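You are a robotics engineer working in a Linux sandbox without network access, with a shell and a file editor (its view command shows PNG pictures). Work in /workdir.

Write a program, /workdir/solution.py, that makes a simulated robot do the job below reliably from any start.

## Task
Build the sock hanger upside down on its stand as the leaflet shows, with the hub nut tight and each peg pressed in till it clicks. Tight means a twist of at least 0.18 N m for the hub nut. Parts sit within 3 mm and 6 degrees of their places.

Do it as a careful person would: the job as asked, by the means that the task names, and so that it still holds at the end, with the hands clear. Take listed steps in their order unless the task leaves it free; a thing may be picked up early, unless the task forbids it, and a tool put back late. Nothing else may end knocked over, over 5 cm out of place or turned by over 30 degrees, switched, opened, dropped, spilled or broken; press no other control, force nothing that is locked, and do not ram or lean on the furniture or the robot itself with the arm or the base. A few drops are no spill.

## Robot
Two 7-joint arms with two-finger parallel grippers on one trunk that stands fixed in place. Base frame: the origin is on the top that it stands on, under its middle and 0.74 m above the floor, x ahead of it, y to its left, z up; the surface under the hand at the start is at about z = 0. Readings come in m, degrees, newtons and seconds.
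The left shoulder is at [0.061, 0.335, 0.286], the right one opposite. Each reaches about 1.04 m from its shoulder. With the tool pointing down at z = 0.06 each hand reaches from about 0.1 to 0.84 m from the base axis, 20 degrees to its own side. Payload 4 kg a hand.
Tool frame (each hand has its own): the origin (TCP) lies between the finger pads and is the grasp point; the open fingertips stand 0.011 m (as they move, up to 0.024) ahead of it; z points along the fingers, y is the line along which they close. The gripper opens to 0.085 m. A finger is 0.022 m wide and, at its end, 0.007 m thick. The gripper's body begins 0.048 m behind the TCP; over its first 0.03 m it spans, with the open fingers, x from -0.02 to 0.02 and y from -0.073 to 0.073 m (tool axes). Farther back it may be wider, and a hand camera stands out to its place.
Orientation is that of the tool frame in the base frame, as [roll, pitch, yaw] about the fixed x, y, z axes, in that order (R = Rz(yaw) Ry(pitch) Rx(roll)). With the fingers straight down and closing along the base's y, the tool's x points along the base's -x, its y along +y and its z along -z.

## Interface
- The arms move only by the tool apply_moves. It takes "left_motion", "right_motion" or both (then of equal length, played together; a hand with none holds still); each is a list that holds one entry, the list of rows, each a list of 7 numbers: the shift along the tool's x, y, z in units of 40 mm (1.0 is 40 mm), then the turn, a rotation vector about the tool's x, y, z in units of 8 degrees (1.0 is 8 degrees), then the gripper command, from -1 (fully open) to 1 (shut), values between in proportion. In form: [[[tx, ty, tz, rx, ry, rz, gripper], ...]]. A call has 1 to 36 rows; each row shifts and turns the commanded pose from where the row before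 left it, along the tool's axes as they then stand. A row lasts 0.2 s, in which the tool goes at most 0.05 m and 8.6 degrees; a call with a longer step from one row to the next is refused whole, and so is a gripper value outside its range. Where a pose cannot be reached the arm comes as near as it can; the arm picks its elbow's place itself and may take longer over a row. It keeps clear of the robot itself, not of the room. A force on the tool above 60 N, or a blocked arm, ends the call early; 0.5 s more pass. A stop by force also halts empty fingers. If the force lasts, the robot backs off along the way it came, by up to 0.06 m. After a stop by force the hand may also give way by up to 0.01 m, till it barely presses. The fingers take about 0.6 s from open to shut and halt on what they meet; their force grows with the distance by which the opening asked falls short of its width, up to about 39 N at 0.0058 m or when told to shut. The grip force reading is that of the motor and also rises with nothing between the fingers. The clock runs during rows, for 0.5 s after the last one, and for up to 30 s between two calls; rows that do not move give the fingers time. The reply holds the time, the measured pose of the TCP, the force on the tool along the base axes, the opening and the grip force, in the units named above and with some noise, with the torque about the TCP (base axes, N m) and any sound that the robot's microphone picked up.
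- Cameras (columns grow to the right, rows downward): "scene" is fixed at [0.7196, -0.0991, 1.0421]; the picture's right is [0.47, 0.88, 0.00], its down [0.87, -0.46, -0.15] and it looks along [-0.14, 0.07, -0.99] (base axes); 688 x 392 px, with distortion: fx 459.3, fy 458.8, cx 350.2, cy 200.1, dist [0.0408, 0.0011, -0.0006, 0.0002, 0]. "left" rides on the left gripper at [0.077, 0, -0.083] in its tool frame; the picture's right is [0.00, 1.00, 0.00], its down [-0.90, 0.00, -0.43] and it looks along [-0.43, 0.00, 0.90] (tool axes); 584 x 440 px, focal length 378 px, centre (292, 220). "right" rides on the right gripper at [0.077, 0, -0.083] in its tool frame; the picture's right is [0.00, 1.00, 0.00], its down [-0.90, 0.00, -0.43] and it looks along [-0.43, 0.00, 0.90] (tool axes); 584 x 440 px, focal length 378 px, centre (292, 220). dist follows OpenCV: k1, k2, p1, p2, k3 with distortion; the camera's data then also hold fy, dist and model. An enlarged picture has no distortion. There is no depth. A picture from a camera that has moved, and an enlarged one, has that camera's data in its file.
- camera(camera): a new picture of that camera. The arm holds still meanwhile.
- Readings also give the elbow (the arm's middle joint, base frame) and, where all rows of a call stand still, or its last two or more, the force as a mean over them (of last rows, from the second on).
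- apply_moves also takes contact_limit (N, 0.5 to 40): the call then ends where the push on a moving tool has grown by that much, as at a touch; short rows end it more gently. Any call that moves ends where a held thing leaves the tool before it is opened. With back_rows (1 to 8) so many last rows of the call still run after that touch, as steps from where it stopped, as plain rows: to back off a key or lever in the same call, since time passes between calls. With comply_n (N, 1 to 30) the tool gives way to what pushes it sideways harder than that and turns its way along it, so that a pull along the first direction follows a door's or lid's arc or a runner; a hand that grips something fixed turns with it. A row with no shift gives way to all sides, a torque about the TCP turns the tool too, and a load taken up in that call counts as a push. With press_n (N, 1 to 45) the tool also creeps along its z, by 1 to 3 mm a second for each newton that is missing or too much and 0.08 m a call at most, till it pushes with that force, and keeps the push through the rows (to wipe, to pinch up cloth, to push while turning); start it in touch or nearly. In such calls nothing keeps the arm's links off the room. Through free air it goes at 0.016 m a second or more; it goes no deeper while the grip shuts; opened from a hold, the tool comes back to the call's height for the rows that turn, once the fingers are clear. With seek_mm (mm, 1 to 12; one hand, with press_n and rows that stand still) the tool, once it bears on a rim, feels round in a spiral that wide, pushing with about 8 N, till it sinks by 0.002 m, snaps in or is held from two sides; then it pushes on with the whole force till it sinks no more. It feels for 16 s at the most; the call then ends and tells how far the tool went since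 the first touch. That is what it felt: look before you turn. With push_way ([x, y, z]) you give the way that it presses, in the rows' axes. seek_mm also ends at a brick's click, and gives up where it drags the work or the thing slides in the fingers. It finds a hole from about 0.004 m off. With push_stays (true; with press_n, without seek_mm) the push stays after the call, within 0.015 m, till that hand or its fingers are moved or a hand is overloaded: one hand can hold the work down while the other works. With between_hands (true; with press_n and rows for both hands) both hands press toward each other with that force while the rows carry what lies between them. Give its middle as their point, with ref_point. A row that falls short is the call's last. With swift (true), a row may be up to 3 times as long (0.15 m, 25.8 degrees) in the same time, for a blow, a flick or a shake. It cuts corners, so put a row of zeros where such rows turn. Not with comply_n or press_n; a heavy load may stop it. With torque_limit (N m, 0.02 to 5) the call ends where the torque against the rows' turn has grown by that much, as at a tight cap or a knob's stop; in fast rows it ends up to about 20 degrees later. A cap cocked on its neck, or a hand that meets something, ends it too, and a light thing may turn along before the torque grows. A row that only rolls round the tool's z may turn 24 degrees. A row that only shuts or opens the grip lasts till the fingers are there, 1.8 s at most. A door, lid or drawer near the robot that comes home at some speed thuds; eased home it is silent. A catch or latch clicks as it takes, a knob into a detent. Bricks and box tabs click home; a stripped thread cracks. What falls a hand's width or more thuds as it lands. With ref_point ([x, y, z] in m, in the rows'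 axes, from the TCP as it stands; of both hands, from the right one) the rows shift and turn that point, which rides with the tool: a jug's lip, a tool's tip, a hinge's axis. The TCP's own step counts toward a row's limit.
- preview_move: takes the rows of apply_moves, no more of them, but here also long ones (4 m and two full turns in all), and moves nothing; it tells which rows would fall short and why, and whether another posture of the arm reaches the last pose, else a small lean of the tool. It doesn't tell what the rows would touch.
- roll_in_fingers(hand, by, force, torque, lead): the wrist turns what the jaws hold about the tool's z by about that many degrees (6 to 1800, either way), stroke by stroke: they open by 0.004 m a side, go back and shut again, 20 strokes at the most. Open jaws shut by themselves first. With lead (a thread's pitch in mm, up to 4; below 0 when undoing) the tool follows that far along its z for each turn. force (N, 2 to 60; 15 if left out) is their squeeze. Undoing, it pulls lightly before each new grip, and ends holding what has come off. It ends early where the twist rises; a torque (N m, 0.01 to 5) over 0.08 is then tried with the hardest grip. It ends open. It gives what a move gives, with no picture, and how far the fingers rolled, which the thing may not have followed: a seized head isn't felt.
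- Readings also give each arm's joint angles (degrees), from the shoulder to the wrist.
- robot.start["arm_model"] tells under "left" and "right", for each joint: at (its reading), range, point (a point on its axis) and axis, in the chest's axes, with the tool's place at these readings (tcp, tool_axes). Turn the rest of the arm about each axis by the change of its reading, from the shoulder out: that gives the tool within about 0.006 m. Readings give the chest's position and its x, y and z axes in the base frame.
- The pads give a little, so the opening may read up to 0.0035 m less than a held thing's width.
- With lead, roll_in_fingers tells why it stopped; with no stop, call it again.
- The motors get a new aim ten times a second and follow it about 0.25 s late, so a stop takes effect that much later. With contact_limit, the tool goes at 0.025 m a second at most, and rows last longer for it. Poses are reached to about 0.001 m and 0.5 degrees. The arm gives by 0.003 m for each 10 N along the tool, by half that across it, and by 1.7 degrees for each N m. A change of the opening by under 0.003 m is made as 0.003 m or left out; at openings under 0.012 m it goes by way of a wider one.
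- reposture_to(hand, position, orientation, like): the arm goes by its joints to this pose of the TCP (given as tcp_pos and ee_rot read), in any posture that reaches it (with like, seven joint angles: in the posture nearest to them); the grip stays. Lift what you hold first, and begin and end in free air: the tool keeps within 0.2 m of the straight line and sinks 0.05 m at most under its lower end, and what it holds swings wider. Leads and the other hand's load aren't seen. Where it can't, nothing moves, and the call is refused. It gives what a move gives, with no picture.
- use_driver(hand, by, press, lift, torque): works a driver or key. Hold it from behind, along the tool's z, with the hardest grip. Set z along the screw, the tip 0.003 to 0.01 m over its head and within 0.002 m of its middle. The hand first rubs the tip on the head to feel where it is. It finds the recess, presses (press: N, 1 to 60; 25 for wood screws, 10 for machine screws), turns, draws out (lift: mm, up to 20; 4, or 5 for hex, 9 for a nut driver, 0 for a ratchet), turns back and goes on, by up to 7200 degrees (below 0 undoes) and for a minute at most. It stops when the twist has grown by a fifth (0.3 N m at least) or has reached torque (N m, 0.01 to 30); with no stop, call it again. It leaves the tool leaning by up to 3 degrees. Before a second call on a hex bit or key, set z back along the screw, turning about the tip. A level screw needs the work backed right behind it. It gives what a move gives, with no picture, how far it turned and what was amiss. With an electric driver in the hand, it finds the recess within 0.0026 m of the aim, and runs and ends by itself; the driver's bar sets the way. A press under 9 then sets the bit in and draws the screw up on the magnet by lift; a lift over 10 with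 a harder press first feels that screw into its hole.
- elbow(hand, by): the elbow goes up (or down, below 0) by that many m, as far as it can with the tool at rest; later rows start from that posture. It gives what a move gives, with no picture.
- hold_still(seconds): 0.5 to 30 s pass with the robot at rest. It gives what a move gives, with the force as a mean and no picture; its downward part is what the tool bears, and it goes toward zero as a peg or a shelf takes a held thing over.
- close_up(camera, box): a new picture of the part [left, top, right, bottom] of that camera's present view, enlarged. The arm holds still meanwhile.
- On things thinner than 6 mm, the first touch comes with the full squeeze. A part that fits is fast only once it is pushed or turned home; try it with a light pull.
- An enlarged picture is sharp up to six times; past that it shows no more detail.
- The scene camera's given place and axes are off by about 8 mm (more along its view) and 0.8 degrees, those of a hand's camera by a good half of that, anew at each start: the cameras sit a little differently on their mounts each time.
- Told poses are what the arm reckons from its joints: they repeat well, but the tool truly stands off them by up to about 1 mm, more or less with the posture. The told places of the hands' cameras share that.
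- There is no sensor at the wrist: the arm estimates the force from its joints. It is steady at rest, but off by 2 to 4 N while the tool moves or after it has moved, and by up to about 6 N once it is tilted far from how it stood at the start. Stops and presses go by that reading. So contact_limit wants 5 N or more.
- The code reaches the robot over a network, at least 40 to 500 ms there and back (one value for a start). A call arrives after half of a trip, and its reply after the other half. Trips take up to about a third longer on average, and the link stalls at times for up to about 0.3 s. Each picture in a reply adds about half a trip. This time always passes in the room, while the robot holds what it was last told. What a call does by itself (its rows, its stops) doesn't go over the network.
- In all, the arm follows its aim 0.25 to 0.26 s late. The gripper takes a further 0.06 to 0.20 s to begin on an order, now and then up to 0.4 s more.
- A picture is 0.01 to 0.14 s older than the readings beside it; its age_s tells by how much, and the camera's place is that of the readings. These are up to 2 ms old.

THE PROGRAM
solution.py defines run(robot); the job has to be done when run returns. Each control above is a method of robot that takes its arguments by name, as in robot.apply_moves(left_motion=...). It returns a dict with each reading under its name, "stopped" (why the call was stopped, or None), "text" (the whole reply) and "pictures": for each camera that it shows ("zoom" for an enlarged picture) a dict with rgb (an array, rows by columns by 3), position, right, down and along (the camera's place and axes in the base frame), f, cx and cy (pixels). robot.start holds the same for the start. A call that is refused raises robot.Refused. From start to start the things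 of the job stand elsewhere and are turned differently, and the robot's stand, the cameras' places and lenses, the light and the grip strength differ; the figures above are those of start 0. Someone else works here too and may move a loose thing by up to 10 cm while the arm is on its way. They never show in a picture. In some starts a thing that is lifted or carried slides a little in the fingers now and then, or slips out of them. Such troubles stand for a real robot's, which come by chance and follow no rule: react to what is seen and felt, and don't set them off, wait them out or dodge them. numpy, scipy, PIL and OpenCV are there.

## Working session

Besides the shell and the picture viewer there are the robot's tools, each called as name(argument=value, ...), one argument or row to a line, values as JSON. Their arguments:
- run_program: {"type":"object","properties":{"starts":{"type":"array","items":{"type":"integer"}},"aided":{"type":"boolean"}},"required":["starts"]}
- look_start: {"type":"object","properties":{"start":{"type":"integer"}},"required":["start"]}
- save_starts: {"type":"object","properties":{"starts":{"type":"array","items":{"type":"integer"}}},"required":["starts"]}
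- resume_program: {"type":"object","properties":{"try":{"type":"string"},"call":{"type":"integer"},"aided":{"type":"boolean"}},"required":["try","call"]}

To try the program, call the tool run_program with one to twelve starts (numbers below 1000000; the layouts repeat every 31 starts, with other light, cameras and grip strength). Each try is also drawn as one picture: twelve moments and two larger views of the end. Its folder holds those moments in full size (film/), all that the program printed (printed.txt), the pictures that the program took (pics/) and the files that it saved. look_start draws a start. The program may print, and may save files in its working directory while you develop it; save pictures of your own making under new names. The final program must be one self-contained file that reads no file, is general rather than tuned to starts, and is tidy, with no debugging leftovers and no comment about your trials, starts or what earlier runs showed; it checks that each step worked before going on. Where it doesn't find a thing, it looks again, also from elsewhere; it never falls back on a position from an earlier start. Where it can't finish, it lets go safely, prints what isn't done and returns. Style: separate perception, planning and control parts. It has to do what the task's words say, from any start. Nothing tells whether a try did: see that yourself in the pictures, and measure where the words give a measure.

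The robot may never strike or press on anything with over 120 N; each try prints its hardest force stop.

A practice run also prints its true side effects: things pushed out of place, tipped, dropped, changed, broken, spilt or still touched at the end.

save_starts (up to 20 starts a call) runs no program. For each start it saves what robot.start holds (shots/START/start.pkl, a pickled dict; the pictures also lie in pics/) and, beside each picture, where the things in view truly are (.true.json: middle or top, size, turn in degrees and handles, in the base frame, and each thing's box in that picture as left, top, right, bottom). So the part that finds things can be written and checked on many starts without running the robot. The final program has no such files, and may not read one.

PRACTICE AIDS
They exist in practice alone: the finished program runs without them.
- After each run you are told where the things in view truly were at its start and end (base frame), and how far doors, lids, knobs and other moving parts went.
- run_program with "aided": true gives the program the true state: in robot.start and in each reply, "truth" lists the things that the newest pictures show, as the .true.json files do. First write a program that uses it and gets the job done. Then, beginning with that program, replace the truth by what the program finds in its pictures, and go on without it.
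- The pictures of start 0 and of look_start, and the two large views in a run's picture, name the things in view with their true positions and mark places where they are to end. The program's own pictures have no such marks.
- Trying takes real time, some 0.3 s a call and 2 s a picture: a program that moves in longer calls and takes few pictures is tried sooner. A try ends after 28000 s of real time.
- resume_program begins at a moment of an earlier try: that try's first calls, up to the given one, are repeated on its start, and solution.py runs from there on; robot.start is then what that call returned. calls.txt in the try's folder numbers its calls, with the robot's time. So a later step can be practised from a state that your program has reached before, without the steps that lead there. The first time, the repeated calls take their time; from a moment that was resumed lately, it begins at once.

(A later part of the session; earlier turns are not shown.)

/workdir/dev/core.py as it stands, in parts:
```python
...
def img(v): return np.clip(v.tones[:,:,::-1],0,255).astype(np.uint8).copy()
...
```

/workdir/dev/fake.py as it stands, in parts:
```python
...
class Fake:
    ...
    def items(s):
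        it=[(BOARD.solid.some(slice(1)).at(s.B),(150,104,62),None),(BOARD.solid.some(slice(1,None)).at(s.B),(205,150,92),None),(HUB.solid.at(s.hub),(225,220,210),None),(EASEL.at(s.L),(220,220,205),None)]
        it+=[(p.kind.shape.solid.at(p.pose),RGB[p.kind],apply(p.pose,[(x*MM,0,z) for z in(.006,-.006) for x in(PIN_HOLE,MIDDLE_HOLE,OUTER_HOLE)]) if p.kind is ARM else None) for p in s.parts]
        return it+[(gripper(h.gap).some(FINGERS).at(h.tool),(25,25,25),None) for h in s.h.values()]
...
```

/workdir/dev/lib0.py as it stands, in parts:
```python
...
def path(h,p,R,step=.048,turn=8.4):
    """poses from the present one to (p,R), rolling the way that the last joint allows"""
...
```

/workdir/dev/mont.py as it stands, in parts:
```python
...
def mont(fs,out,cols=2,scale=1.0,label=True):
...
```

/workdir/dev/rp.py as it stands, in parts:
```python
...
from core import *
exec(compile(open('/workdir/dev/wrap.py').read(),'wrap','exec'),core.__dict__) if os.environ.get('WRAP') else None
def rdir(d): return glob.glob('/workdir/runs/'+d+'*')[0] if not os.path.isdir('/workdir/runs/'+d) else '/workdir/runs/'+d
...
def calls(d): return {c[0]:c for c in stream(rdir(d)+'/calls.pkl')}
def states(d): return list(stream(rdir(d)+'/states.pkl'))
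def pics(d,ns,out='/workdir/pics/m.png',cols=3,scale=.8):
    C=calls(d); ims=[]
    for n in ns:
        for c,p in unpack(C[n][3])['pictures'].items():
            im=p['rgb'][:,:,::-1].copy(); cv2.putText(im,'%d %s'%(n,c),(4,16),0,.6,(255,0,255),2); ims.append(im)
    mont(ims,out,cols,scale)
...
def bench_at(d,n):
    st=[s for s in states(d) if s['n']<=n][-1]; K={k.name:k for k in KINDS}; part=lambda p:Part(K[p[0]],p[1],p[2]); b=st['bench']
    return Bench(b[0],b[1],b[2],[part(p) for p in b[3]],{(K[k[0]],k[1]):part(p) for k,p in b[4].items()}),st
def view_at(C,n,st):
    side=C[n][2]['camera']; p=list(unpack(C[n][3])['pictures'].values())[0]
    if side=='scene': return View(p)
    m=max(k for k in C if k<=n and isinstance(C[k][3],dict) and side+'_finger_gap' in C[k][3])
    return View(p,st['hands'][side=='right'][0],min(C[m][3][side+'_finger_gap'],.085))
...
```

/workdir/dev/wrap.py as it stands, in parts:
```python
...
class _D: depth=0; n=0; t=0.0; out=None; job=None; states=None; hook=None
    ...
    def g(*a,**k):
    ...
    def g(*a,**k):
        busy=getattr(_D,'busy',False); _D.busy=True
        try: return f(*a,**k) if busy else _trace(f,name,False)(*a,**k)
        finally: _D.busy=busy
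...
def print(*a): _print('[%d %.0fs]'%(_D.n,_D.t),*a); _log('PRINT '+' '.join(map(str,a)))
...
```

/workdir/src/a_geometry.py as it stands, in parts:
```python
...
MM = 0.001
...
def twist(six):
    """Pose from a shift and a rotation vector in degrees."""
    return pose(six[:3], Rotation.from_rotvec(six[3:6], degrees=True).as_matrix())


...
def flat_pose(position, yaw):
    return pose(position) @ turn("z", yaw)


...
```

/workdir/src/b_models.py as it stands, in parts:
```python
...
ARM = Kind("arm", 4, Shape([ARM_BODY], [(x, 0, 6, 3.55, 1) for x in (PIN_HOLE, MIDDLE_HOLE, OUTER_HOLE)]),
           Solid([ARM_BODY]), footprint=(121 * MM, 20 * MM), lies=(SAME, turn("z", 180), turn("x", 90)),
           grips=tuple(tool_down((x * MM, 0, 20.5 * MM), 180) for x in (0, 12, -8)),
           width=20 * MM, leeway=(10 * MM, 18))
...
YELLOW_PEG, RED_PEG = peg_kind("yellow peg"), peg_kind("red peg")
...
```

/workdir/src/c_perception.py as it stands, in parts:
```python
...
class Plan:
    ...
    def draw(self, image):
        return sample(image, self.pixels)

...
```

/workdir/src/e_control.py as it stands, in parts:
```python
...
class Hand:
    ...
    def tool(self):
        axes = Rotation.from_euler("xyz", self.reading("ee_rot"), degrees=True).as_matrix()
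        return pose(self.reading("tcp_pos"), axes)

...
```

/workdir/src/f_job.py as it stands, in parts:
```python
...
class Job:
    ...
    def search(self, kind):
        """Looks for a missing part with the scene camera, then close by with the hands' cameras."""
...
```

```bash
cd /workdir; dev/tr 024_start16 412 634 250 | grep -v "plan_grasp\|find_parts\|close_up\|camera\|feel\|shut_on\|approach" | cut -c1-150 | grep -v "# [LR] mv" | head -170
```

```text
412 963.5 draw_peg_out -> True
412 963.5 PRINT Undoing the nut: arm 3 lies upside down.
412 963.5 put_aside (right)
412 963.5 plan_put_aside -> <503.6 -220.3 46.2 y-90.0 t45>
416 973.7 take_nut_off ()
420 1045.6 # R roll_in_fingers by=-1080 torque=1.2 lead=-1.25 +63.1s <504.5 -108.8 119.7 y-126.8 t0> g42.2 F[2, 0, -2] q-6,51,-58,90,46,65,170 fingers
420 1045.6 screw -> 
420 1045.6 nut_on_stud (right)
423 1048.2 fit_pose -> (<504.7 -108.6 89.9 y139.9 t0>, 0.6903)
423 1048.2 nut_on_stud -> hub nut<504.7 -108.6 89.9 y139.9 t0> s0.69
429 1136.9 # R roll_in_fingers by=-1080 torque=1.2 lead=-1.25 +77.6s <504.7 -108.7 123.0 y-125.6 t1> g41.1 F[2, 2, -4] q-6,50,-58,90,46,65,172 fingers
429 1136.9 screw -> 
429 1136.9 nut_on_stud (right)
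432 1139.8 fit_pose -> (<504.4 -108.6 92.9 y139.9 t0>, 0.6926)
432 1139.8 nut_on_stud -> hub nut<504.4 -108.6 92.9 y139.9 t0> s0.69
438 1175.9 # R roll_in_fingers by=-1080 torque=1.2 lead=-1.25 +25.1s <504.1 -110.1 128.3 y-125.4 t0> g27.5 F[0, 1, -1] q-7,51,-61,91,47,67,170 stopped
438 1175.9 screw -> it has come off its thread and is still held
440 1178.3 put_aside (right)
440 1178.3 plan_put_aside -> <504.1 10.4 40.8 y135.0 t0>
444 1189.1 turn_arm_over (2)
446 1193.0 fit_pose -> (<504.9 -109.2 74.1 y139.5 t0>, 0.7059)
446 1193.0 fit_pose -> (<504.8 -109.1 74.1 y139.0 t0>, 0.7267)
446 1193.0 fit_pose -> (<504.8 -108.0 74.1 y142.6 t0>, 0.5724)
446 1193.0 fit_pose -> (<560.2 -154.5 80.3 y-39.0 t0>, 0.9034)
446 1193.0 grip_arm (<560.2 -154.5 80.1 y-39.0 t0>)
450 1201.2 grip_arm -> right
451 1202.6 hand_over (right, left)
451 1202.6 plan_handover -> (<524.5 -20.4 282.7 y90.2 t90>, <38.2 -0.2 41.4 y-0.0 t0>)
453 1210.7 fit_load -> (Load(arm [37.7, -0.8, 21.6, 0.1, 0.5, 179.9] w20), 0.9022)
460 1227.7 line_up (left, 2)
463 1238.4 fit_load -> (Load(arm [1.8, -0.7, 22.8, -0.2, -179.6, 0.1] w20), 0.6907)
463 1238.4 fit_pose -> (<504.5 -110.1 74.1 y138.8 t0>, 0.5621)
463 1238.4 fit_pose -> (<504.2 -109.2 74.1 y135.9 t0>, 0.5656)
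463 1238.4 fit_pose -> (<504.6 -110.1 74.1 y142.3 t0>, 0.4338)
463 1238.4 line_up -> <560.1 -157.8 103.0 y138.7 t0>
463 1238.4 lay_arm (left, 2, <560.1 -157.8 103.0 y138.7 t0>)
471 1249.5 fit_pose -> (<558.2 -157.7 82.5 y-41.6 t1>, 0.9101)
471 1249.5 fit_pose -> (<558.2 -157.7 82.5 y-41.6 t1>, 0.9153)
471 1249.5 fit_pose -> (<560.8 -155.4 80.8 y-37.5 t0>, 0.2722)
471 1249.5 fit_pose -> (<552.8 -163.0 80.2 y-51.1 t0>, 0.2166)
471 1249.5 fit_pose -> (<563.1 -152.4 80.7 y-33.4 t0>, 0.2398)
471 1249.5 PRINT Trying again: the arm does not lie true on its pin.
471 1249.5 turn_arm_over (2)
475 1258.7 fit_pose -> (<504.8 -109.0 74.1 y137.1 t0>, 0.6672)
475 1258.7 fit_pose -> (<504.8 -108.9 74.1 y136.6 t0>, 0.6578)
475 1258.7 fit_pose -> (<505.0 -109.1 74.1 y138.1 t0>, 0.6871)
475 1258.7 turn_hub_to_its_stop ()
477 1261.1 fit_pose -> (<505.1 -108.9 74.3 y136.9 t0>, 0.5866)
477 1261.1 fit_pose -> (<505.1 -108.8 74.3 y136.7 t0>, 0.5954)
477 1261.1 fit_pose -> (<505.1 -108.9 74.2 y142.1 t0>, 0.4782)
483 1271.2 turn_against -> False
486 1273.8 fit_pose -> (<504.6 -108.7 74.4 y129.7 t0>, 0.5698)
486 1273.8 fit_pose -> (<504.7 -108.7 74.3 y128.7 t0>, 0.5355)
486 1273.8 fit_pose -> (<504.6 -108.7 74.3 y132.0 t0>, 0.5049)
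486 1273.8 fit_pose -> (<504.7 -108.7 74.4 y130.1 t0>, 0.5476)
486 1273.8 fit (arm, 2)
486 1273.8 inspect (right, arm<558.4 -157.3 80.1 y-41.2 t0> s0.50)
488 1276.7 fit_pose -> (<505.1 -108.0 -1.9 y89.8 t0>, 0.757)
489 1276.7 locate -> arm<574.9 -175.9 84.5 y-136.0 t88> s0.52
489 1276.7 locate -> yellow<503.8 -175.9 18.1 y89.5 t89> s0.79
489 1276.7 inspect -> arm<574.9 -175.9 84.5 y-136.0 t88> s0.52
489 1276.7 pick (right, arm<574.9 -175.9 84.5 y-136.0 t88> s0.52)
491 1286.8 fit_pose -> (<574.2 -176.6 84.5 y-135.9 t88>, 0.5256)
498 1297.1 PRINT Trying again: the fingers missed the arm.
498 1297.1 fit (arm, 2)
498 1297.1 inspect (right, arm<574.2 -176.6 84.5 y-135.9 t88> s0.52)
500 1298.7 fit_pose -> (<505.0 -107.9 -1.8 y89.8 t0>, 0.7383)
501 1298.7 locate -> arm<559.5 -152.0 22.6 y44.5 t87> s0.93
501 1298.7 locate -> yellow<501.7 -175.0 18.1 y90.7 t87> s0.66
501 1298.7 locate -> arm<554.6 -156.7 88.3 y134.8 t6> s0.77
501 1298.7 inspect -> arm<554.6 -156.7 88.3 y134.8 t6> s0.77
501 1298.7 pick (right, arm<554.6 -156.7 88.3 y134.8 t6> s0.77)
503 1315.0 fit_pose -> (<553.4 -156.4 88.3 y135.1 t6>, 0.4971)
510 1326.2 PRINT Trying again: the fingers missed the arm.
510 1326.2 fit (arm, 2)
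510 1326.2 inspect (right, arm<553.4 -156.4 88.3 y135.1 t6> s0.77)
512 1328.2 fit_pose -> (<505.0 -108.1 -1.9 y89.8 t0>, 0.7395)
513 1328.2 locate -> arm<587.9 -169.3 21.1 y52.3 t89> s0.25
513 1328.2 locate -> yellow<503.7 -175.8 17.8 y89.3 t88> s0.78
513 1328.2 locate -> arm<595.0 -179.6 80.1 y142.4 t3> s0.78
513 1328.2 inspect -> arm<595.0 -179.6 80.1 y142.4 t3> s0.78
513 1328.2 pick (right, arm<595.0 -179.6 80.1 y142.4 t3> s0.78)
515 1343.2 fit_pose -> (<594.6 -178.8 80.0 y142.1 t3>, 0.6209)
521 1352.3 line_up (right, 2)
523 1357.5 fit_load -> (Load(arm [-0.8, 0.4, 21.9, 0.0, -179.6, -0.1] w20), 0.6705)
523 1357.5 fit_pose -> (<504.6 -108.8 74.4 y130.4 t0>, 0.5366)
523 1357.5 fit_pose -> (<504.6 -108.8 74.4 y126.4 t0>, 0.5793)
523 1357.5 fit_pose -> (<504.6 -108.8 74.4 y134.4 t0>, 0.5955)
523 1357.5 fit_pose -> (<504.6 -108.8 74.5 y129.9 t0>, 0.5457)
523 1357.5 line_up -> <549.7 -163.4 102.4 y129.9 t0>
523 1357.5 lay_arm (right, 2, <549.7 -163.4 102.4 y129.9 t0>)
530 1367.0 fit_pose -> (<551.2 -162.8 80.1 y-49.4 t0>, 0.2493)
530 1367.0 fit_pose -> (<548.2 -166.4 80.9 y-54.6 t0>, 0.2392)
530 1367.0 fit_pose -> (<552.3 -162.4 80.6 y-45.1 t0>, 0.4272)
530 1367.0 fit_pose -> (<544.3 -167.9 80.2 y-59.6 t0>, 0.3008)
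530 1367.0 fit_pose -> (<553.6 -160.1 81.0 y-40.0 t0>, 0.4007)
530 1367.0 PRINT Trying again: the arm does not lie true on its pin.
530 1367.0 fit (arm, 2)
530 1367.0 search (arm)
530 1367.0 take_stock ()
532 1370.2 fit_pose -> (<504.6 -107.0 -2.1 y89.9 t0>, 0.7455)
532 1370.2 take_stock -> 
534 1374.0 fit_pose -> (<494.5 -106.4 9.6 y90.2 t1>, 0.7633)
534 1374.0 locate -> arm<546.4 -166.8 86.2 y46.4 t86> s0.58
534 1374.0 locate -> arm<561.9 -47.3 92.9 y-136.3 t7> s0.76
534 1374.0 inspect (right, arm<557.7 -204.4 16.9 y143.9 t0> s0.78)
536 1385.1 fit_pose -> (<505.0 -107.8 -2.0 y89.8 t0>, 0.6668)
537 1385.1 locate -> arm<580.0 -197.8 84.6 y-146.3 t90> s0.28
537 1385.1 locate -> arm<561.7 -205.9 16.4 y140.7 t1> s0.98
537 1385.1 locate -> yellow<495.9 -176.3 18.2 y86.9 t89> s0.77
537 1385.1 inspect -> arm<561.7 -205.9 16.4 y140.7 t1> s0.98
537 1385.1 pick (right, arm<561.7 -205.9 16.4 y140.7 t1> s0.98)
539 1396.4 fit_pose -> (<561.6 -205.4 16.4 y140.7 t1>, 0.9121)
543 1403.1 PRINT Trying again: the arm needs another grip.
543 1403.1 put_aside (right)
543 1403.1 plan_put_aside -> <658.6 -268.1 36.7 y-0.0 t0>
547 1410.9 fit (arm, 2)
547 1410.9 inspect (right, arm<604.6 -267.1 15.6 y-179.7 t0> s1.00)
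549 1412.5 fit_pose -> (<505.0 -108.1 -2.0 y90.0 t0>, 0.7885)
550 1412.5 locate -> arm<605.7 -266.9 16.2 y180.0 t0> s0.96
550 1412.5 inspect -> arm<605.7 -266.9 16.2 y180.0 t0> s0.96
550 1412.5 pick (right, arm<605.7 -266.9 16.2 y180.0 t0> s0.96)
552 1417.0 fit_pose -> (<605.2 -266.8 16.1 y179.9 t0>, 0.9471)
558 1426.3 line_up (right, 2)
560 1431.5 fit_load -> (Load(arm [0.1, 0.2, 21.2, -0.6, 179.8, 0.0] w20), 0.7874)
560 1431.5 fit_pose -> (<504.9 -108.9 73.9 y138.4 t0>, 0.8112)
560 1431.5 fit_pose -> (<504.8 -108.8 73.9 y137.0 t0>, 0.7446)
560 1431.5 fit_pose -> (<504.8 -108.8 73.9 y142.3 t0>, 0.6255)
560 1431.5 line_up -> <558.5 -156.8 101.1 y138.7 t0>
560 1431.5 lay_arm (right, 2, <558.5 -156.8 101.1 y138.7 t0>)
565 1438.5 fit_pose -> (<559.5 -156.1 80.6 y-41.8 t0>, 0.9603)
565 1438.5 lay_arm -> True
565 1438.5 PRINT Fitted arm 4 of 4.
565 1438.5 check_the_arms ()
567 1441.5 fit_pose -> (<504.9 -109.3 73.9 y138.4 t0>, 0.6727)
567 1441.5 fit_pose -> (<504.9 -109.2 73.9 y137.8 t0>, 0.6552)
567 1441.5 fit_pose -> (<504.8 -109.3 73.9 y138.9 t0>, 0.6734)
567 1441.5 fit_pose -> (<452.1 -60.9 79.8 y138.9 t0>, 0.3369)
567 1441.5 fit_pose -> (<454.0 -58.4 80.7 y134.4 t0>, 0.9098)
567 1441.5 fit_pose -> (<456.7 -162.0 79.7 y-131.5 t0>, 0.4442)
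567 1441.5 fit_pose -> (<454.3 -159.8 79.9 y-136.0 t0>, 0.7119)
567 1441.5 fit_pose -> (<559.2 -156.4 80.4 y-41.7 t0>, 0.8571)
567 1441.5 fit_pose -> (<553.1 -55.9 79.9 y48.2 t0>, 0.3944)
567 1441.5 fit_pose -> (<555.4 -57.9 80.6 y43.9 t0>, 0.9486)
567 1441.5 turn_hub_to_its_stop ()
569 1444.1 fit_pose -> (<504.9 -108.9 74.1 y138.2 t0>, 0.6642)
569 1444.1 fit_pose -> (<504.9 -108.9 74.0 y137.7 t0>, 0.5992)
569 1444.1 fit_pose -> (<504.9 -108.8 74.0 y139.7 t0>, 0.5942)
573 1451.5 turn_against -> False
576 1454.3 fit_pose -> (<504.7 -109.1 74.2 y129.4 t0>, 0.6041)
576 1454.3 fit_pose -> (<504.7 -109.0 74.2 y127.3 t0>, 0.5421)
576 1454.3 fit_pose -> (<504.8 -109.1 74.1 y132.8 t0>, 0.5359)
576 1454.3 fit_pose -> (<504.7 -109.0 74.4 y130.1 t0>, 0.6232)
576 1454.3 check_the_arms -> False
576 1454.3 check_the_arms ()
578 1456.8 fit_pose -> (<504.8 -108.7 74.4 y129.5 t0>, 0.6754)
578 1456.8 fit_pose -> (<504.8 -108.7 74.4 y129.1 t0>, 0.6958)
578 1456.8 fit_pose -> (<504.8 -108.7 74.4 y130.0 t0>, 0.6525)
578 1456.8 fit_pose -> (<504.8 -108.7 74.4 y130.1 t0>, 0.6509)
578 1456.8 fit_pose -> (<458.4 -53.8 80.4 y130.0 t0>, 0.4596)
578 1456.8 fit_pose -> (<461.2 -52.1 80.8 y125.8 t0>, 0.366)
578 1456.8 fit_pose -> (<456.0 -55.9 80.7 y134.2 t1>, 0.8897)
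578 1456.8 fit_pose -> (<449.9 -154.8 80.3 y-140.0 t0>, 0.4439)
578 1456.8 fit_pose -> (<448.2 -152.6 80.4 y-143.8 t0>, 0.3733)
578 1456.8 fit_pose -> (<452.1 -157.1 80.6 y-136.2 t0>, 0.7788)
578 1456.8 fit_pose -> (<551.5 -163.6 80.3 y-50.3 t0>, 0.3802)
578 1456.8 fit_pose -> (<548.6 -165.9 80.3 y-53.8 t1>, 0.3632)
578 1456.8 fit_pose -> (<554.0 -161.2 80.5 y-45.9 t0>, 0.8354)
578 1456.8 fit_pose -> (<557.6 -59.8 80.5 y43.8 t1>, 0.965)
578 1456.8 grip_arm (<458.7 -53.8 80.4 y130.1 t0>)
```

```bash
cd /workdir/dev; cat > /tmp/t.py <<'E'
import sys; sys.path.insert(0,'/workdir/dev')
from rp import *
d='024_start16'; C=calls(d); b,st=bench_at(d,338)
ims=[]
def ld(v,six): return v.tool@twist(np.array(six)*[MM,MM,MM,1,1,1])
for n,six in ((338,None),(340,None),(348,[-7.7, -0.9, 22.2, -60.2, 60.6, -74.7]),(358,[-1.5, 0.3, 28.5, 11.5, 0.1, 179.6]),(396,None),(401,[3.5, -0.5, 18.6, -29.1, -0.8, 177.6])):
    v=view_at(C,n,st); im=img(v)
    if six: im=draw(v,YELLOW_PEG.shape,ld(v,six),im,(255,0,255))
    cv2.putText(im,str(n),(4,16),0,.6,(255,0,255),2); ims.append(im)
mont(ims,'/workdir/pics/m.png',3,.9)
E
python /tmp/t.py; tr 2>/dev/null; ./tr 024_start16 344 358 200 | grep "# [LR]" | cut -c1-130
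```

```text
344 855.4 # L mv2 cl=6 +1.9s <602.3 33.5 46.8 y-70.9 t5> g28.6 F[0, 2, -1] q23,59,-8,60,3,64,42 
345 856.9 # L mv1 +1.5s <602.4 33.5 47.0 y-70.9 t5> g11.9 F[0, 2, -1] q23,59,-8,60,3,64,42 
346 858.2 # L mv2 +1.3s <604.6 35.1 74.3 y-70.9 t5> g11.9 F[1, 1, -1] q23,57,-8,58,3,68,42 
347 863.5 # L mv21 +5.3s <504.0 127.8 109.9 y90.0 t38> g11.9 F[1, 2, 0] q4,39,4,107,-58,51,-47 
349 869.0 # R mv12 +5.5s <504.5 61.2 156.5 y0.1 t40> g29.9 F[1, 1, -3] q12,40,-17,96,-45,37,11 
350 870.3 # R mv2 +1.3s <503.4 60.7 153.7 y0.6 t40> g29.9 F[4, 0, -3] q12,40,-17,96,-45,36,12 
351 873.0 # R mv2 cl=6 +2.7s <504.1 86.6 122.9 y0.6 t40> g29.9 F[4, -1, -4] q15,45,-18,95,-46,32,13 
352 874.5 # R mv1 +1.5s <503.9 86.8 123.8 y0.6 t40> g13.6 F[1, 2, -1] q14,45,-18,95,-46,32,13 
353 875.8 # L mv1 +1.3s <503.5 127.0 110.2 y89.9 t38> g25.8 F[0, 3, 1] q4,39,4,107,-57,50,-47 
354 877.4 # L mv3 +1.6s <503.4 164.6 157.5 y90.0 t38> g25.8 F[0, 1, 1] q1,34,7,105,-52,58,-51 
355 879.9 # L mv8 +2.5s <447.3 420.1 329.5 y60.1 t0> g25.8 F[1, 2, -1] q1,12,18,89,-4,79,-43 
356 881.3 # L mv2 +1.4s <450.0 420.1 329.8 y60.1 t0> g25.8 F[2, 1, -1] q1,12,18,88,-4,80,-43 
357 884.8 # R mv13 +3.5s <553.6 -156.6 176.5 y-45.4 t0> g13.6 F[0, 1, -1] q31,36,19,82,-12,64,-55 
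```

View /workdir/pics/m.png

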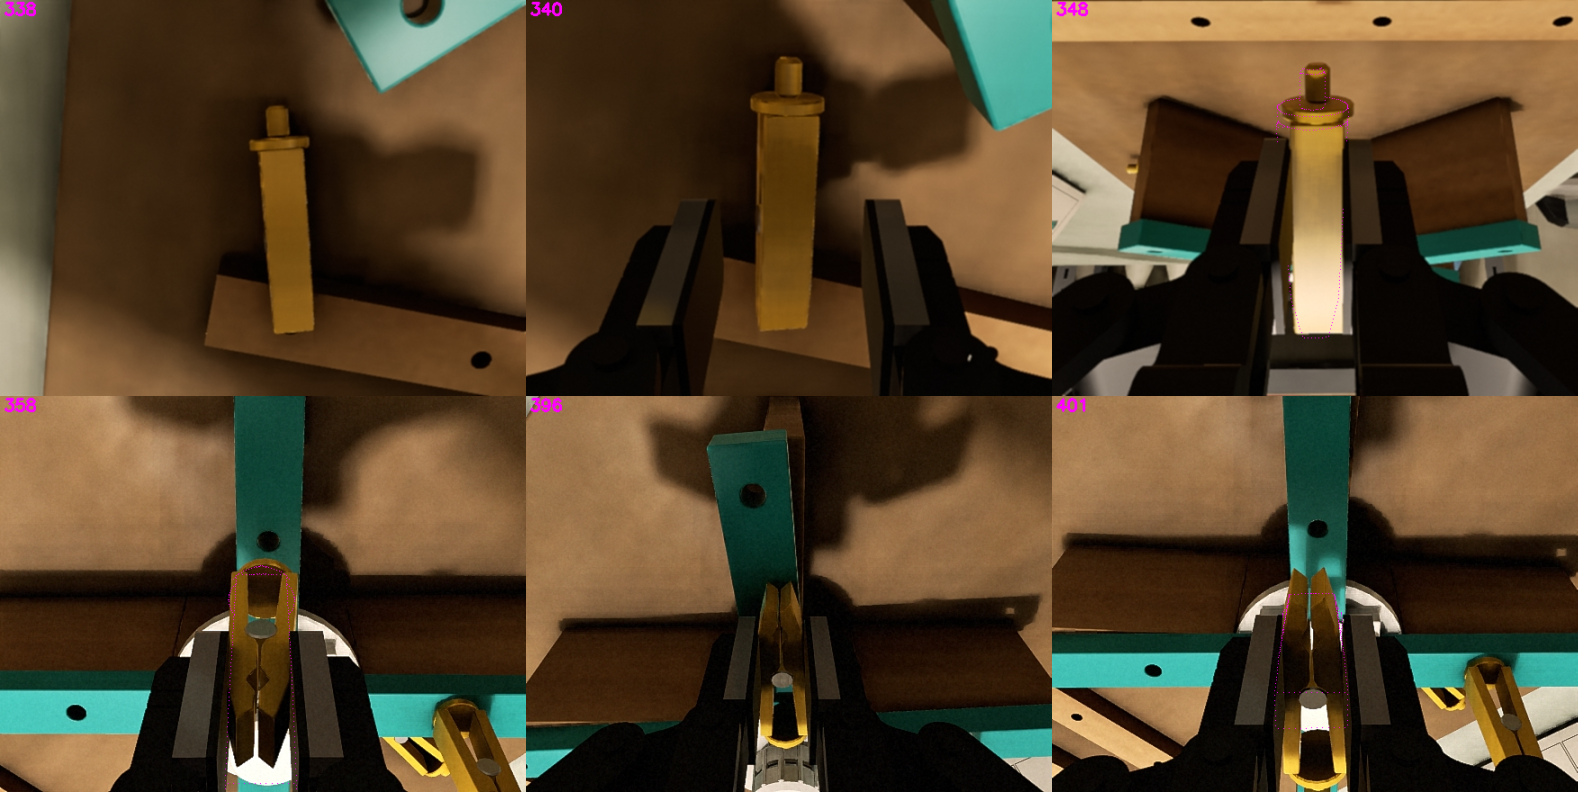

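```bash
cd /workdir; cat > /tmp/g.py <<'E'
import re,glob,collections
S=collections.defaultdict(list)
for p in sorted(glob.glob('/workdir/runs/0[12]*/trace.txt')):
    if int(p.split('/')[3][:3])<14: continue
    ctx=None; gap=None; kind=None
    for l in open(p):
        m=re.search(r'pick \(\w+, (\w+)',l)
        if m: kind=m[1]; ctx=None
        m=re.search(r'approach \(.*, ([\d.]+)\)$',l)
        m2=re.search(r'Grasp\(.* w(\d+) ',l)
        if m2 and kind: ctx='pick %s w%s'%(kind.replace('yellow','peg').replace('red','peg'),m2[1])
        if 'approach (' in l and ctx is None: ctx='pick %s ?'%kind.replace('yellow','peg').replace('red','peg')
        if 'hand_over (' in l: ctx='take '+kind.replace('yellow','peg').replace('red','peg')
        m=re.search(r'# [LR] .* g([\d.]+) ',l)
        if m: gap=float(m[1])
        if 'shut_on -> True' in l and ctx: S[ctx].append(gap); ctx=None
for k,v in sorted(S.items()): print(k,len(v),sorted(collections.Counter(v).items()))
E
python /tmp/g.py; grep -h "find_hole ->" runs/01[4-9]*/trace.txt runs/02*/trace.txt | awk '{printf "%.0f\n",$NF*1000}' | sort -n | uniq -c | tr '\n' ';'; grep -c "press -> False" runs/01[4-9]*/trace.txt runs/02*/trace.txt | grep -v ":0"
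```

```text
pick arm w12 1 [(12.0, 1)]
pick arm w20 103 [(19.8, 8), (19.9, 10), (20.0, 47), (20.1, 14), (20.2, 11), (20.3, 3), (20.4, 3), (20.5, 5), (20.8, 1), (20.9, 1)]
pick hub w28 30 [(26.8, 1), (27.1, 1), (27.2, 3), (27.4, 1), (27.5, 9), (27.6, 3), (27.7, 8), (27.9, 2), (28.1, 2)]
pick peg w12 152 [(7.0, 4), (7.1, 1), (7.2, 3), (7.3, 2), (11.9, 40), (12.0, 35), (12.1, 38), (12.2, 10), (12.3, 2), (12.4, 4), (12.5, 4), (12.7, 2), (12.8, 2), (12.9, 1), (13.1, 1), (13.2, 2), (13.3, 1)]
pick peg w15 14 [(7.2, 1), (11.9, 1), (15.0, 1), (15.9, 1), (16.4, 1), (16.6, 1), (16.7, 2), (16.8, 3), (16.9, 2), (17.3, 1)]
pick peg w16 13 [(14.0, 1), (14.8, 1), (15.0, 1), (16.3, 3), (16.7, 1), (16.8, 4), (16.9, 1), (17.7, 1)]
pick peg w28 3 [(7.2, 2), (7.3, 1)]
pick peg w67 8 [(58.4, 1), (58.5, 1), (66.7, 2), (66.8, 2), (66.9, 1), (67.0, 1)]
take arm 1 [(20.0, 1)]
take peg 140 [(11.9, 35), (12.0, 39), (12.1, 36), (12.2, 10), (12.3, 2), (12.4, 7), (12.5, 6), (12.7, 1), (13.6, 1), (19.9, 2), (20.1, 1)]
      1 -2;      1 -1;      1 0;      1 1;      9 4;     33 5;     36 6;     23 7;     19 8;      2 9;      2 11;      2 12;      1 14;      1 16;runs/014_start0/trace.txt:3
runs/015_start8/trace.txt:1
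runs/019_start0/trace.txt:2
runs/022_start1/trace.txt:4
runs/024_start14/trace.txt:4
runs/024_start16/trace.txt:5
runs/024_start17/trace.txt:2
runs/024_start18/trace.txt:2
```

```bash
cd /workdir; dev/tr 024_start14 351 456 250 | grep -v "plan_grasp\|find_parts\|close_up\|camera" | cut -c1-150 | grep -v "# [LR] mv[0-9]* \(+\|cl\)" | head -90
```

```text
351 829.6 fit_pose -> (<553.7 42.6 81.2 y46.4 t0>, 0.9937)
351 829.6 fit_pose -> (<551.3 39.9 112.3 y45.1 t1>, 0.4936)
351 829.6 fit_pose -> (<551.4 40.0 112.6 y45.2 t0>, 0.5031)
351 829.6 fit_pose -> (<551.3 39.9 121.6 y44.4 t0>, 0.3906)
351 829.6 peg_height -> 0.001022
351 829.6 press_peg -> True
351 829.6 PRINT Fitted yellow peg 4 of 4.
351 829.6 fit (red peg, 0)
352 833.8 inspect (left, red<381.0 -11.2 17.3 y174.2 t87> s0.80)
354 837.2 fit_pose -> (<505.5 -9.5 -0.8 y91.2 t0>, 0.9341)
355 837.2 locate -> red<387.9 -8.9 18.4 y1.3 t86> s0.77
355 837.2 inspect -> red<387.9 -8.9 18.4 y1.3 t86> s0.77
355 837.2 pick (left, red<387.9 -8.9 18.4 y1.3 t86> s0.77)
355 837.2 approach (left, red<387.9 -8.9 18.4 y1.3 t86> s0.77, <393.6 -8.8 38.9 y1.3 t4>, 0.0261)
357 842.0 fit_pose -> (<387.4 -9.1 18.4 y0.8 t86>, 0.7194)
360 846.5 approach -> <393.1 -9.1 38.9 y0.8 t4>
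361 848.3 feel -> -0.0001576
362 849.8 shut_on -> True
363 851.1 hand_over (left, right)
363 851.1 plan_handover -> (<500.7 229.6 108.4 y90.1 t45>, <-40.5 -0.0 20.0 y-0.0 t90>)
365 856.6 fit_load -> (Load(red peg [-7.7, -0.1, 18.9, 127.1, -1.3, 126.1] w12), 0.6517)
367 863.8 feel -> -0.001015
368 865.3 shut_on -> True
371 870.4 line_up (right, 0)
373 873.8 fit_load -> (Load(red peg [2.1, -0.1, 32.4, 7.3, 1.3, 179.8] w12), 0.6991)
373 873.8 fit_pose -> (<451.9 40.6 81.2 y136.1 t0>, 0.9766)
373 873.8 line_up -> <418.5 73.6 144.1 y136.1 t5>
373 873.8 press_peg (right, 0, <418.5 73.6 144.1 y136.1 t5>)
373 873.8 find_hole (right, <418.5 73.6 144.1 y136.1 t5>, <418.5 72.8 111.6 y136.1 t0>)
377 880.0 feel -> 0.0205
379 882.8 feel -> 0.02061
382 886.9 feel -> 0.02081
386 892.4 feel -> 0.02052
388 895.3 feel -> 0.02091
392 900.8 feel -> 0.02072
394 903.5 feel -> 0.02101
398 909.1 feel -> 0.02061
398 909.1 find_hole -> 0.01151
399 911.6 # R mv8 press_n=36 push_way=(0.08542, 0.02434, 0.996) +2.5s <419.9 75.0 155.5 y135.7 t5> g11.9 F[-7, -9, 37] q55,40,8,77,-0,64,86 
401 913.8 press -> False
402 916.4 # R mv8 press_n=44 push_way=(0.08368, 0.02261, 0.9962) +2.6s <420.1 74.8 155.3 y135.6 t5> g12.2 F[-9, -10, 44] q55,40,7,77,0,65,86 
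404 918.6 press -> False
405 918.6 fit_pose -> (<452.4 39.9 81.2 y136.2 t0>, 0.311)
405 918.6 fit_pose -> (<455.1 42.5 81.2 y133.4 t0>, 0.799)
405 918.6 fit_pose -> (<423.3 76.3 111.7 y132.9 t0>, 0.266)
405 918.6 fit_pose -> (<423.3 76.3 118.0 y132.2 t0>, 0.2852)
405 918.6 fit_pose -> (<423.3 76.4 120.5 y132.5 t0>, 0.2852)
405 918.6 peg_height -> inf
405 918.6 draw_peg_out (right, 0)
407 920.6 fit_pose -> (<455.2 42.6 80.7 y133.5 t0>, 0.8272)
407 920.6 fit_pose -> (<455.1 42.5 81.4 y133.4 t1>, 0.8889)
407 920.6 fit_pose -> (<454.4 41.8 92.2 y133.5 t0>, 0.4838)
408 922.6 draw_peg_out -> True
408 922.6 press_peg -> False
408 922.6 line_up (right, 0)
410 924.0 fit_load -> (Load(red peg [1.2, -1.0, 32.7, 7.4, 1.4, 179.8] w12), 0.772)
410 924.0 fit_pose -> (<454.8 42.7 81.2 y133.4 t0>, 0.8904)
410 924.0 line_up -> <423.0 78.6 144.3 y133.4 t5>
410 924.0 press_peg (right, 0, <423.0 78.6 144.3 y133.4 t5>)
410 924.0 find_hole (right, <423.0 78.6 144.3 y133.4 t5>, <422.9 76.4 111.6 y133.4 t0>)
413 928.9 feel -> 0.01894
417 934.3 feel -> 0.01995
419 937.3 feel -> 0.01834
423 942.8 feel -> 0.01982
426 947.1 feel -> 0.02034
430 952.7 feel -> 0.02014
434 958.3 feel -> 0.02024
436 961.2 feel -> 0.01994
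436 961.2 find_hole -> 0.01084
437 963.7 # R mv8 press_n=36 push_way=(0.08368, 0.01739, 0.9963) +2.5s <423.4 80.7 155.3 y133.1 t5> g11.9 F[-6, -8, 36] q53,41,4,76,2,65,82 
439 966.1 press -> False
440 968.6 # R mv8 press_n=44 push_way=(0.08194, 0.01565, 0.9965) +2.5s <423.1 80.2 154.6 y133.1 t5> g12.2 F[-8, -10, 43] q53,41,4,76,3,65,82 
442 970.7 press -> False
443 970.7 fit_pose -> (<455.8 42.9 81.2 y133.2 t0>, 0.3393)
443 970.7 fit_pose -> (<457.1 44.0 81.2 y131.4 t0>, 0.8349)
443 970.7 fit_pose -> (<426.5 78.8 115.2 y130.4 t0>, 0.3098)
443 970.7 fit_pose -> (<426.4 78.9 116.6 y131.4 t0>, 0.303)
443 970.7 fit_pose -> (<426.4 78.9 121.3 y132.8 t0>, 0.2954)
443 970.7 peg_height -> inf
443 970.7 draw_peg_out (right, 0)
445 972.9 fit_pose -> (<457.2 44.1 80.6 y131.5 t0>, 0.8253)
445 972.9 fit_pose -> (<457.2 44.1 81.0 y131.5 t0>, 0.8564)
445 972.9 fit_pose -> (<456.6 43.5 92.1 y131.6 t0>, 0.5517)
446 974.8 draw_peg_out -> True
446 974.8 press_peg -> False
446 974.8 line_up (right, 0)
448 976.1 fit_load -> (Load(red peg [0.2, -0.7, 32.2, 6.7, 1.3, 179.7] w12), 0.7927)
448 976.1 fit_pose -> (<457.2 44.5 81.2 y131.5 t0>, 0.873)
448 976.1 line_up -> <425.9 81.7 143.7 y131.4 t4>
448 976.1 press_peg (right, 0, <425.9 81.7 143.7 y131.4 t4>)
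```

```bash
cd /workdir/dev; ./tr 024_start14 448 456 200 | grep -v close_up | cut -c1-130; grep "calibrate ->" ../runs/024_start14/trace.txt; cat > /tmp/t.py <<'E'
import sys; sys.path.insert(0,'/workdir/dev')
from rp import *
d='024_start14'; C=calls(d); b,st=bench_at(d,360)
ims=[]
def ld(v,six): return v.tool@twist(np.array(six)*[MM,MM,MM,1,1,1])
for n,six,arm in ((373,[2.1, -0.1, 32.4, 7.3, 1.3, 179.8],(451.9,40.6,81.2,136.1)),(405,None,(455.1,42.5,81.2,133.4)),(410,[1.2, -1.0, 32.7, 7.4, 1.4, 179.8],(454.8,42.7,81.2,133.4)),(448,[0.2, -0.7, 32.2, 6.7, 1.3, 179.7],(457.2,44.5,81.2,131.5))):
    v=view_at(C,n,st); im=img(v)
    if six: im=draw(v,YELLOW_PEG.shape,ld(v,six),im,(255,0,255))
    im=draw(v,ARM.shape,flat_pose(np.array(arm[:3])*MM,arm[3]),im,(0,255,255))
    cv2.putText(im,str(n),(4,16),0,.6,(255,0,255),2); ims.append(im)
mont(ims,'/workdir/pics/m.png',2,1.25)
E
python /tmp/t.py
```

```text
448 976.1 fit_load -> (Load(red peg [0.2, -0.7, 32.2, 6.7, 1.3, 179.7] w12), 0.7927)
448 976.1 fit_pose -> (<457.2 44.5 81.2 y131.5 t0>, 0.873)
448 976.1 line_up -> <425.9 81.7 143.7 y131.4 t4>
448 976.1 press_peg (right, 0, <425.9 81.7 143.7 y131.4 t4>)
448 976.1 find_hole (right, <425.9 81.7 143.7 y131.4 t4>, <426.5 79.3 111.6 y131.5 t0>)
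449 978.2 # R mv2 +2.1s <425.6 81.7 159.9 y131.6 t4> g11.9 F[1, -1, 0] q52,41,3,75,3,66,80 
450 979.9 # R mv2 cl=6 +1.7s <425.1 83.3 151.8 y131.7 t4> g11.9 F[-1, -1, 1] q52,41,2,76,3,65,80 stopped=stopped in row 1 (right h
450 979.9 feel -> 0.01722
450 979.9 find_hole -> 0.008124
451 982.4 # R mv8 press_n=36 push_way=(0.0715, 0.01219, 0.9974) +2.5s <426.1 83.3 145.7 y131.6 t4> g11.9 F[-8, -5, 36] q51,42,2,76
452 983.5 # R mv1 +1.1s <425.6 82.9 146.0 y131.5 t4> g11.9 F[-3, 0, 7] q51,42,2,76,3,64,80 
453 984.6 # R mv1 +1.1s <425.7 82.9 146.1 y131.5 t4> g11.9 F[-2, 2, 3] q51,42,2,76,3,64,80 
453 984.6 press -> True
454 985.9 # R mv1 +1.3s <425.6 81.3 145.2 y131.6 t4> g25.9 F[1, 0, 0] q52,42,2,76,3,64,80 
455 987.2 # R mv2 +1.3s <426.4 81.5 185.7 y131.6 t5> g25.9 F[0, -2, 1] q52,40,2,72,4,70,80 
456 987.2 fit_pose -> (<457.7 44.6 81.2 y131.3 t0>, 0.9234)
456 987.2 fit_pose -> (<427.3 79.7 112.4 y130.7 t1>, 0.6279)
456 987.2 fit_pose -> (<427.3 79.8 112.9 y131.1 t1>, 0.635)
456 987.2 fit_pose -> (<427.2 79.7 120.5 y129.4 t1>, 0.5809)
456 987.2 peg_height -> 0.00139
456 987.2 press_peg -> True
456 987.2 PRINT Fitted red peg 1 of 4.
456 987.2 fit (red peg, 1)
456 987.2 straighten ()
 11   21.8  calibrate -> (<0.1 1.2 0.0 y-1.1 t1>, <504.0 -9.5 -0.6 y91.2 t0>, <504.0 -9.6 75.4 y136.2 t0>, 0.6454)
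 20   41.2  calibrate -> (<2.5 -8.3 1.9 y0.1 t1>, <504.4 -8.8 -1.7 y90.3 t0>, <504.4 -8.9 74.3 y135.3 t0>, 0.733)
```

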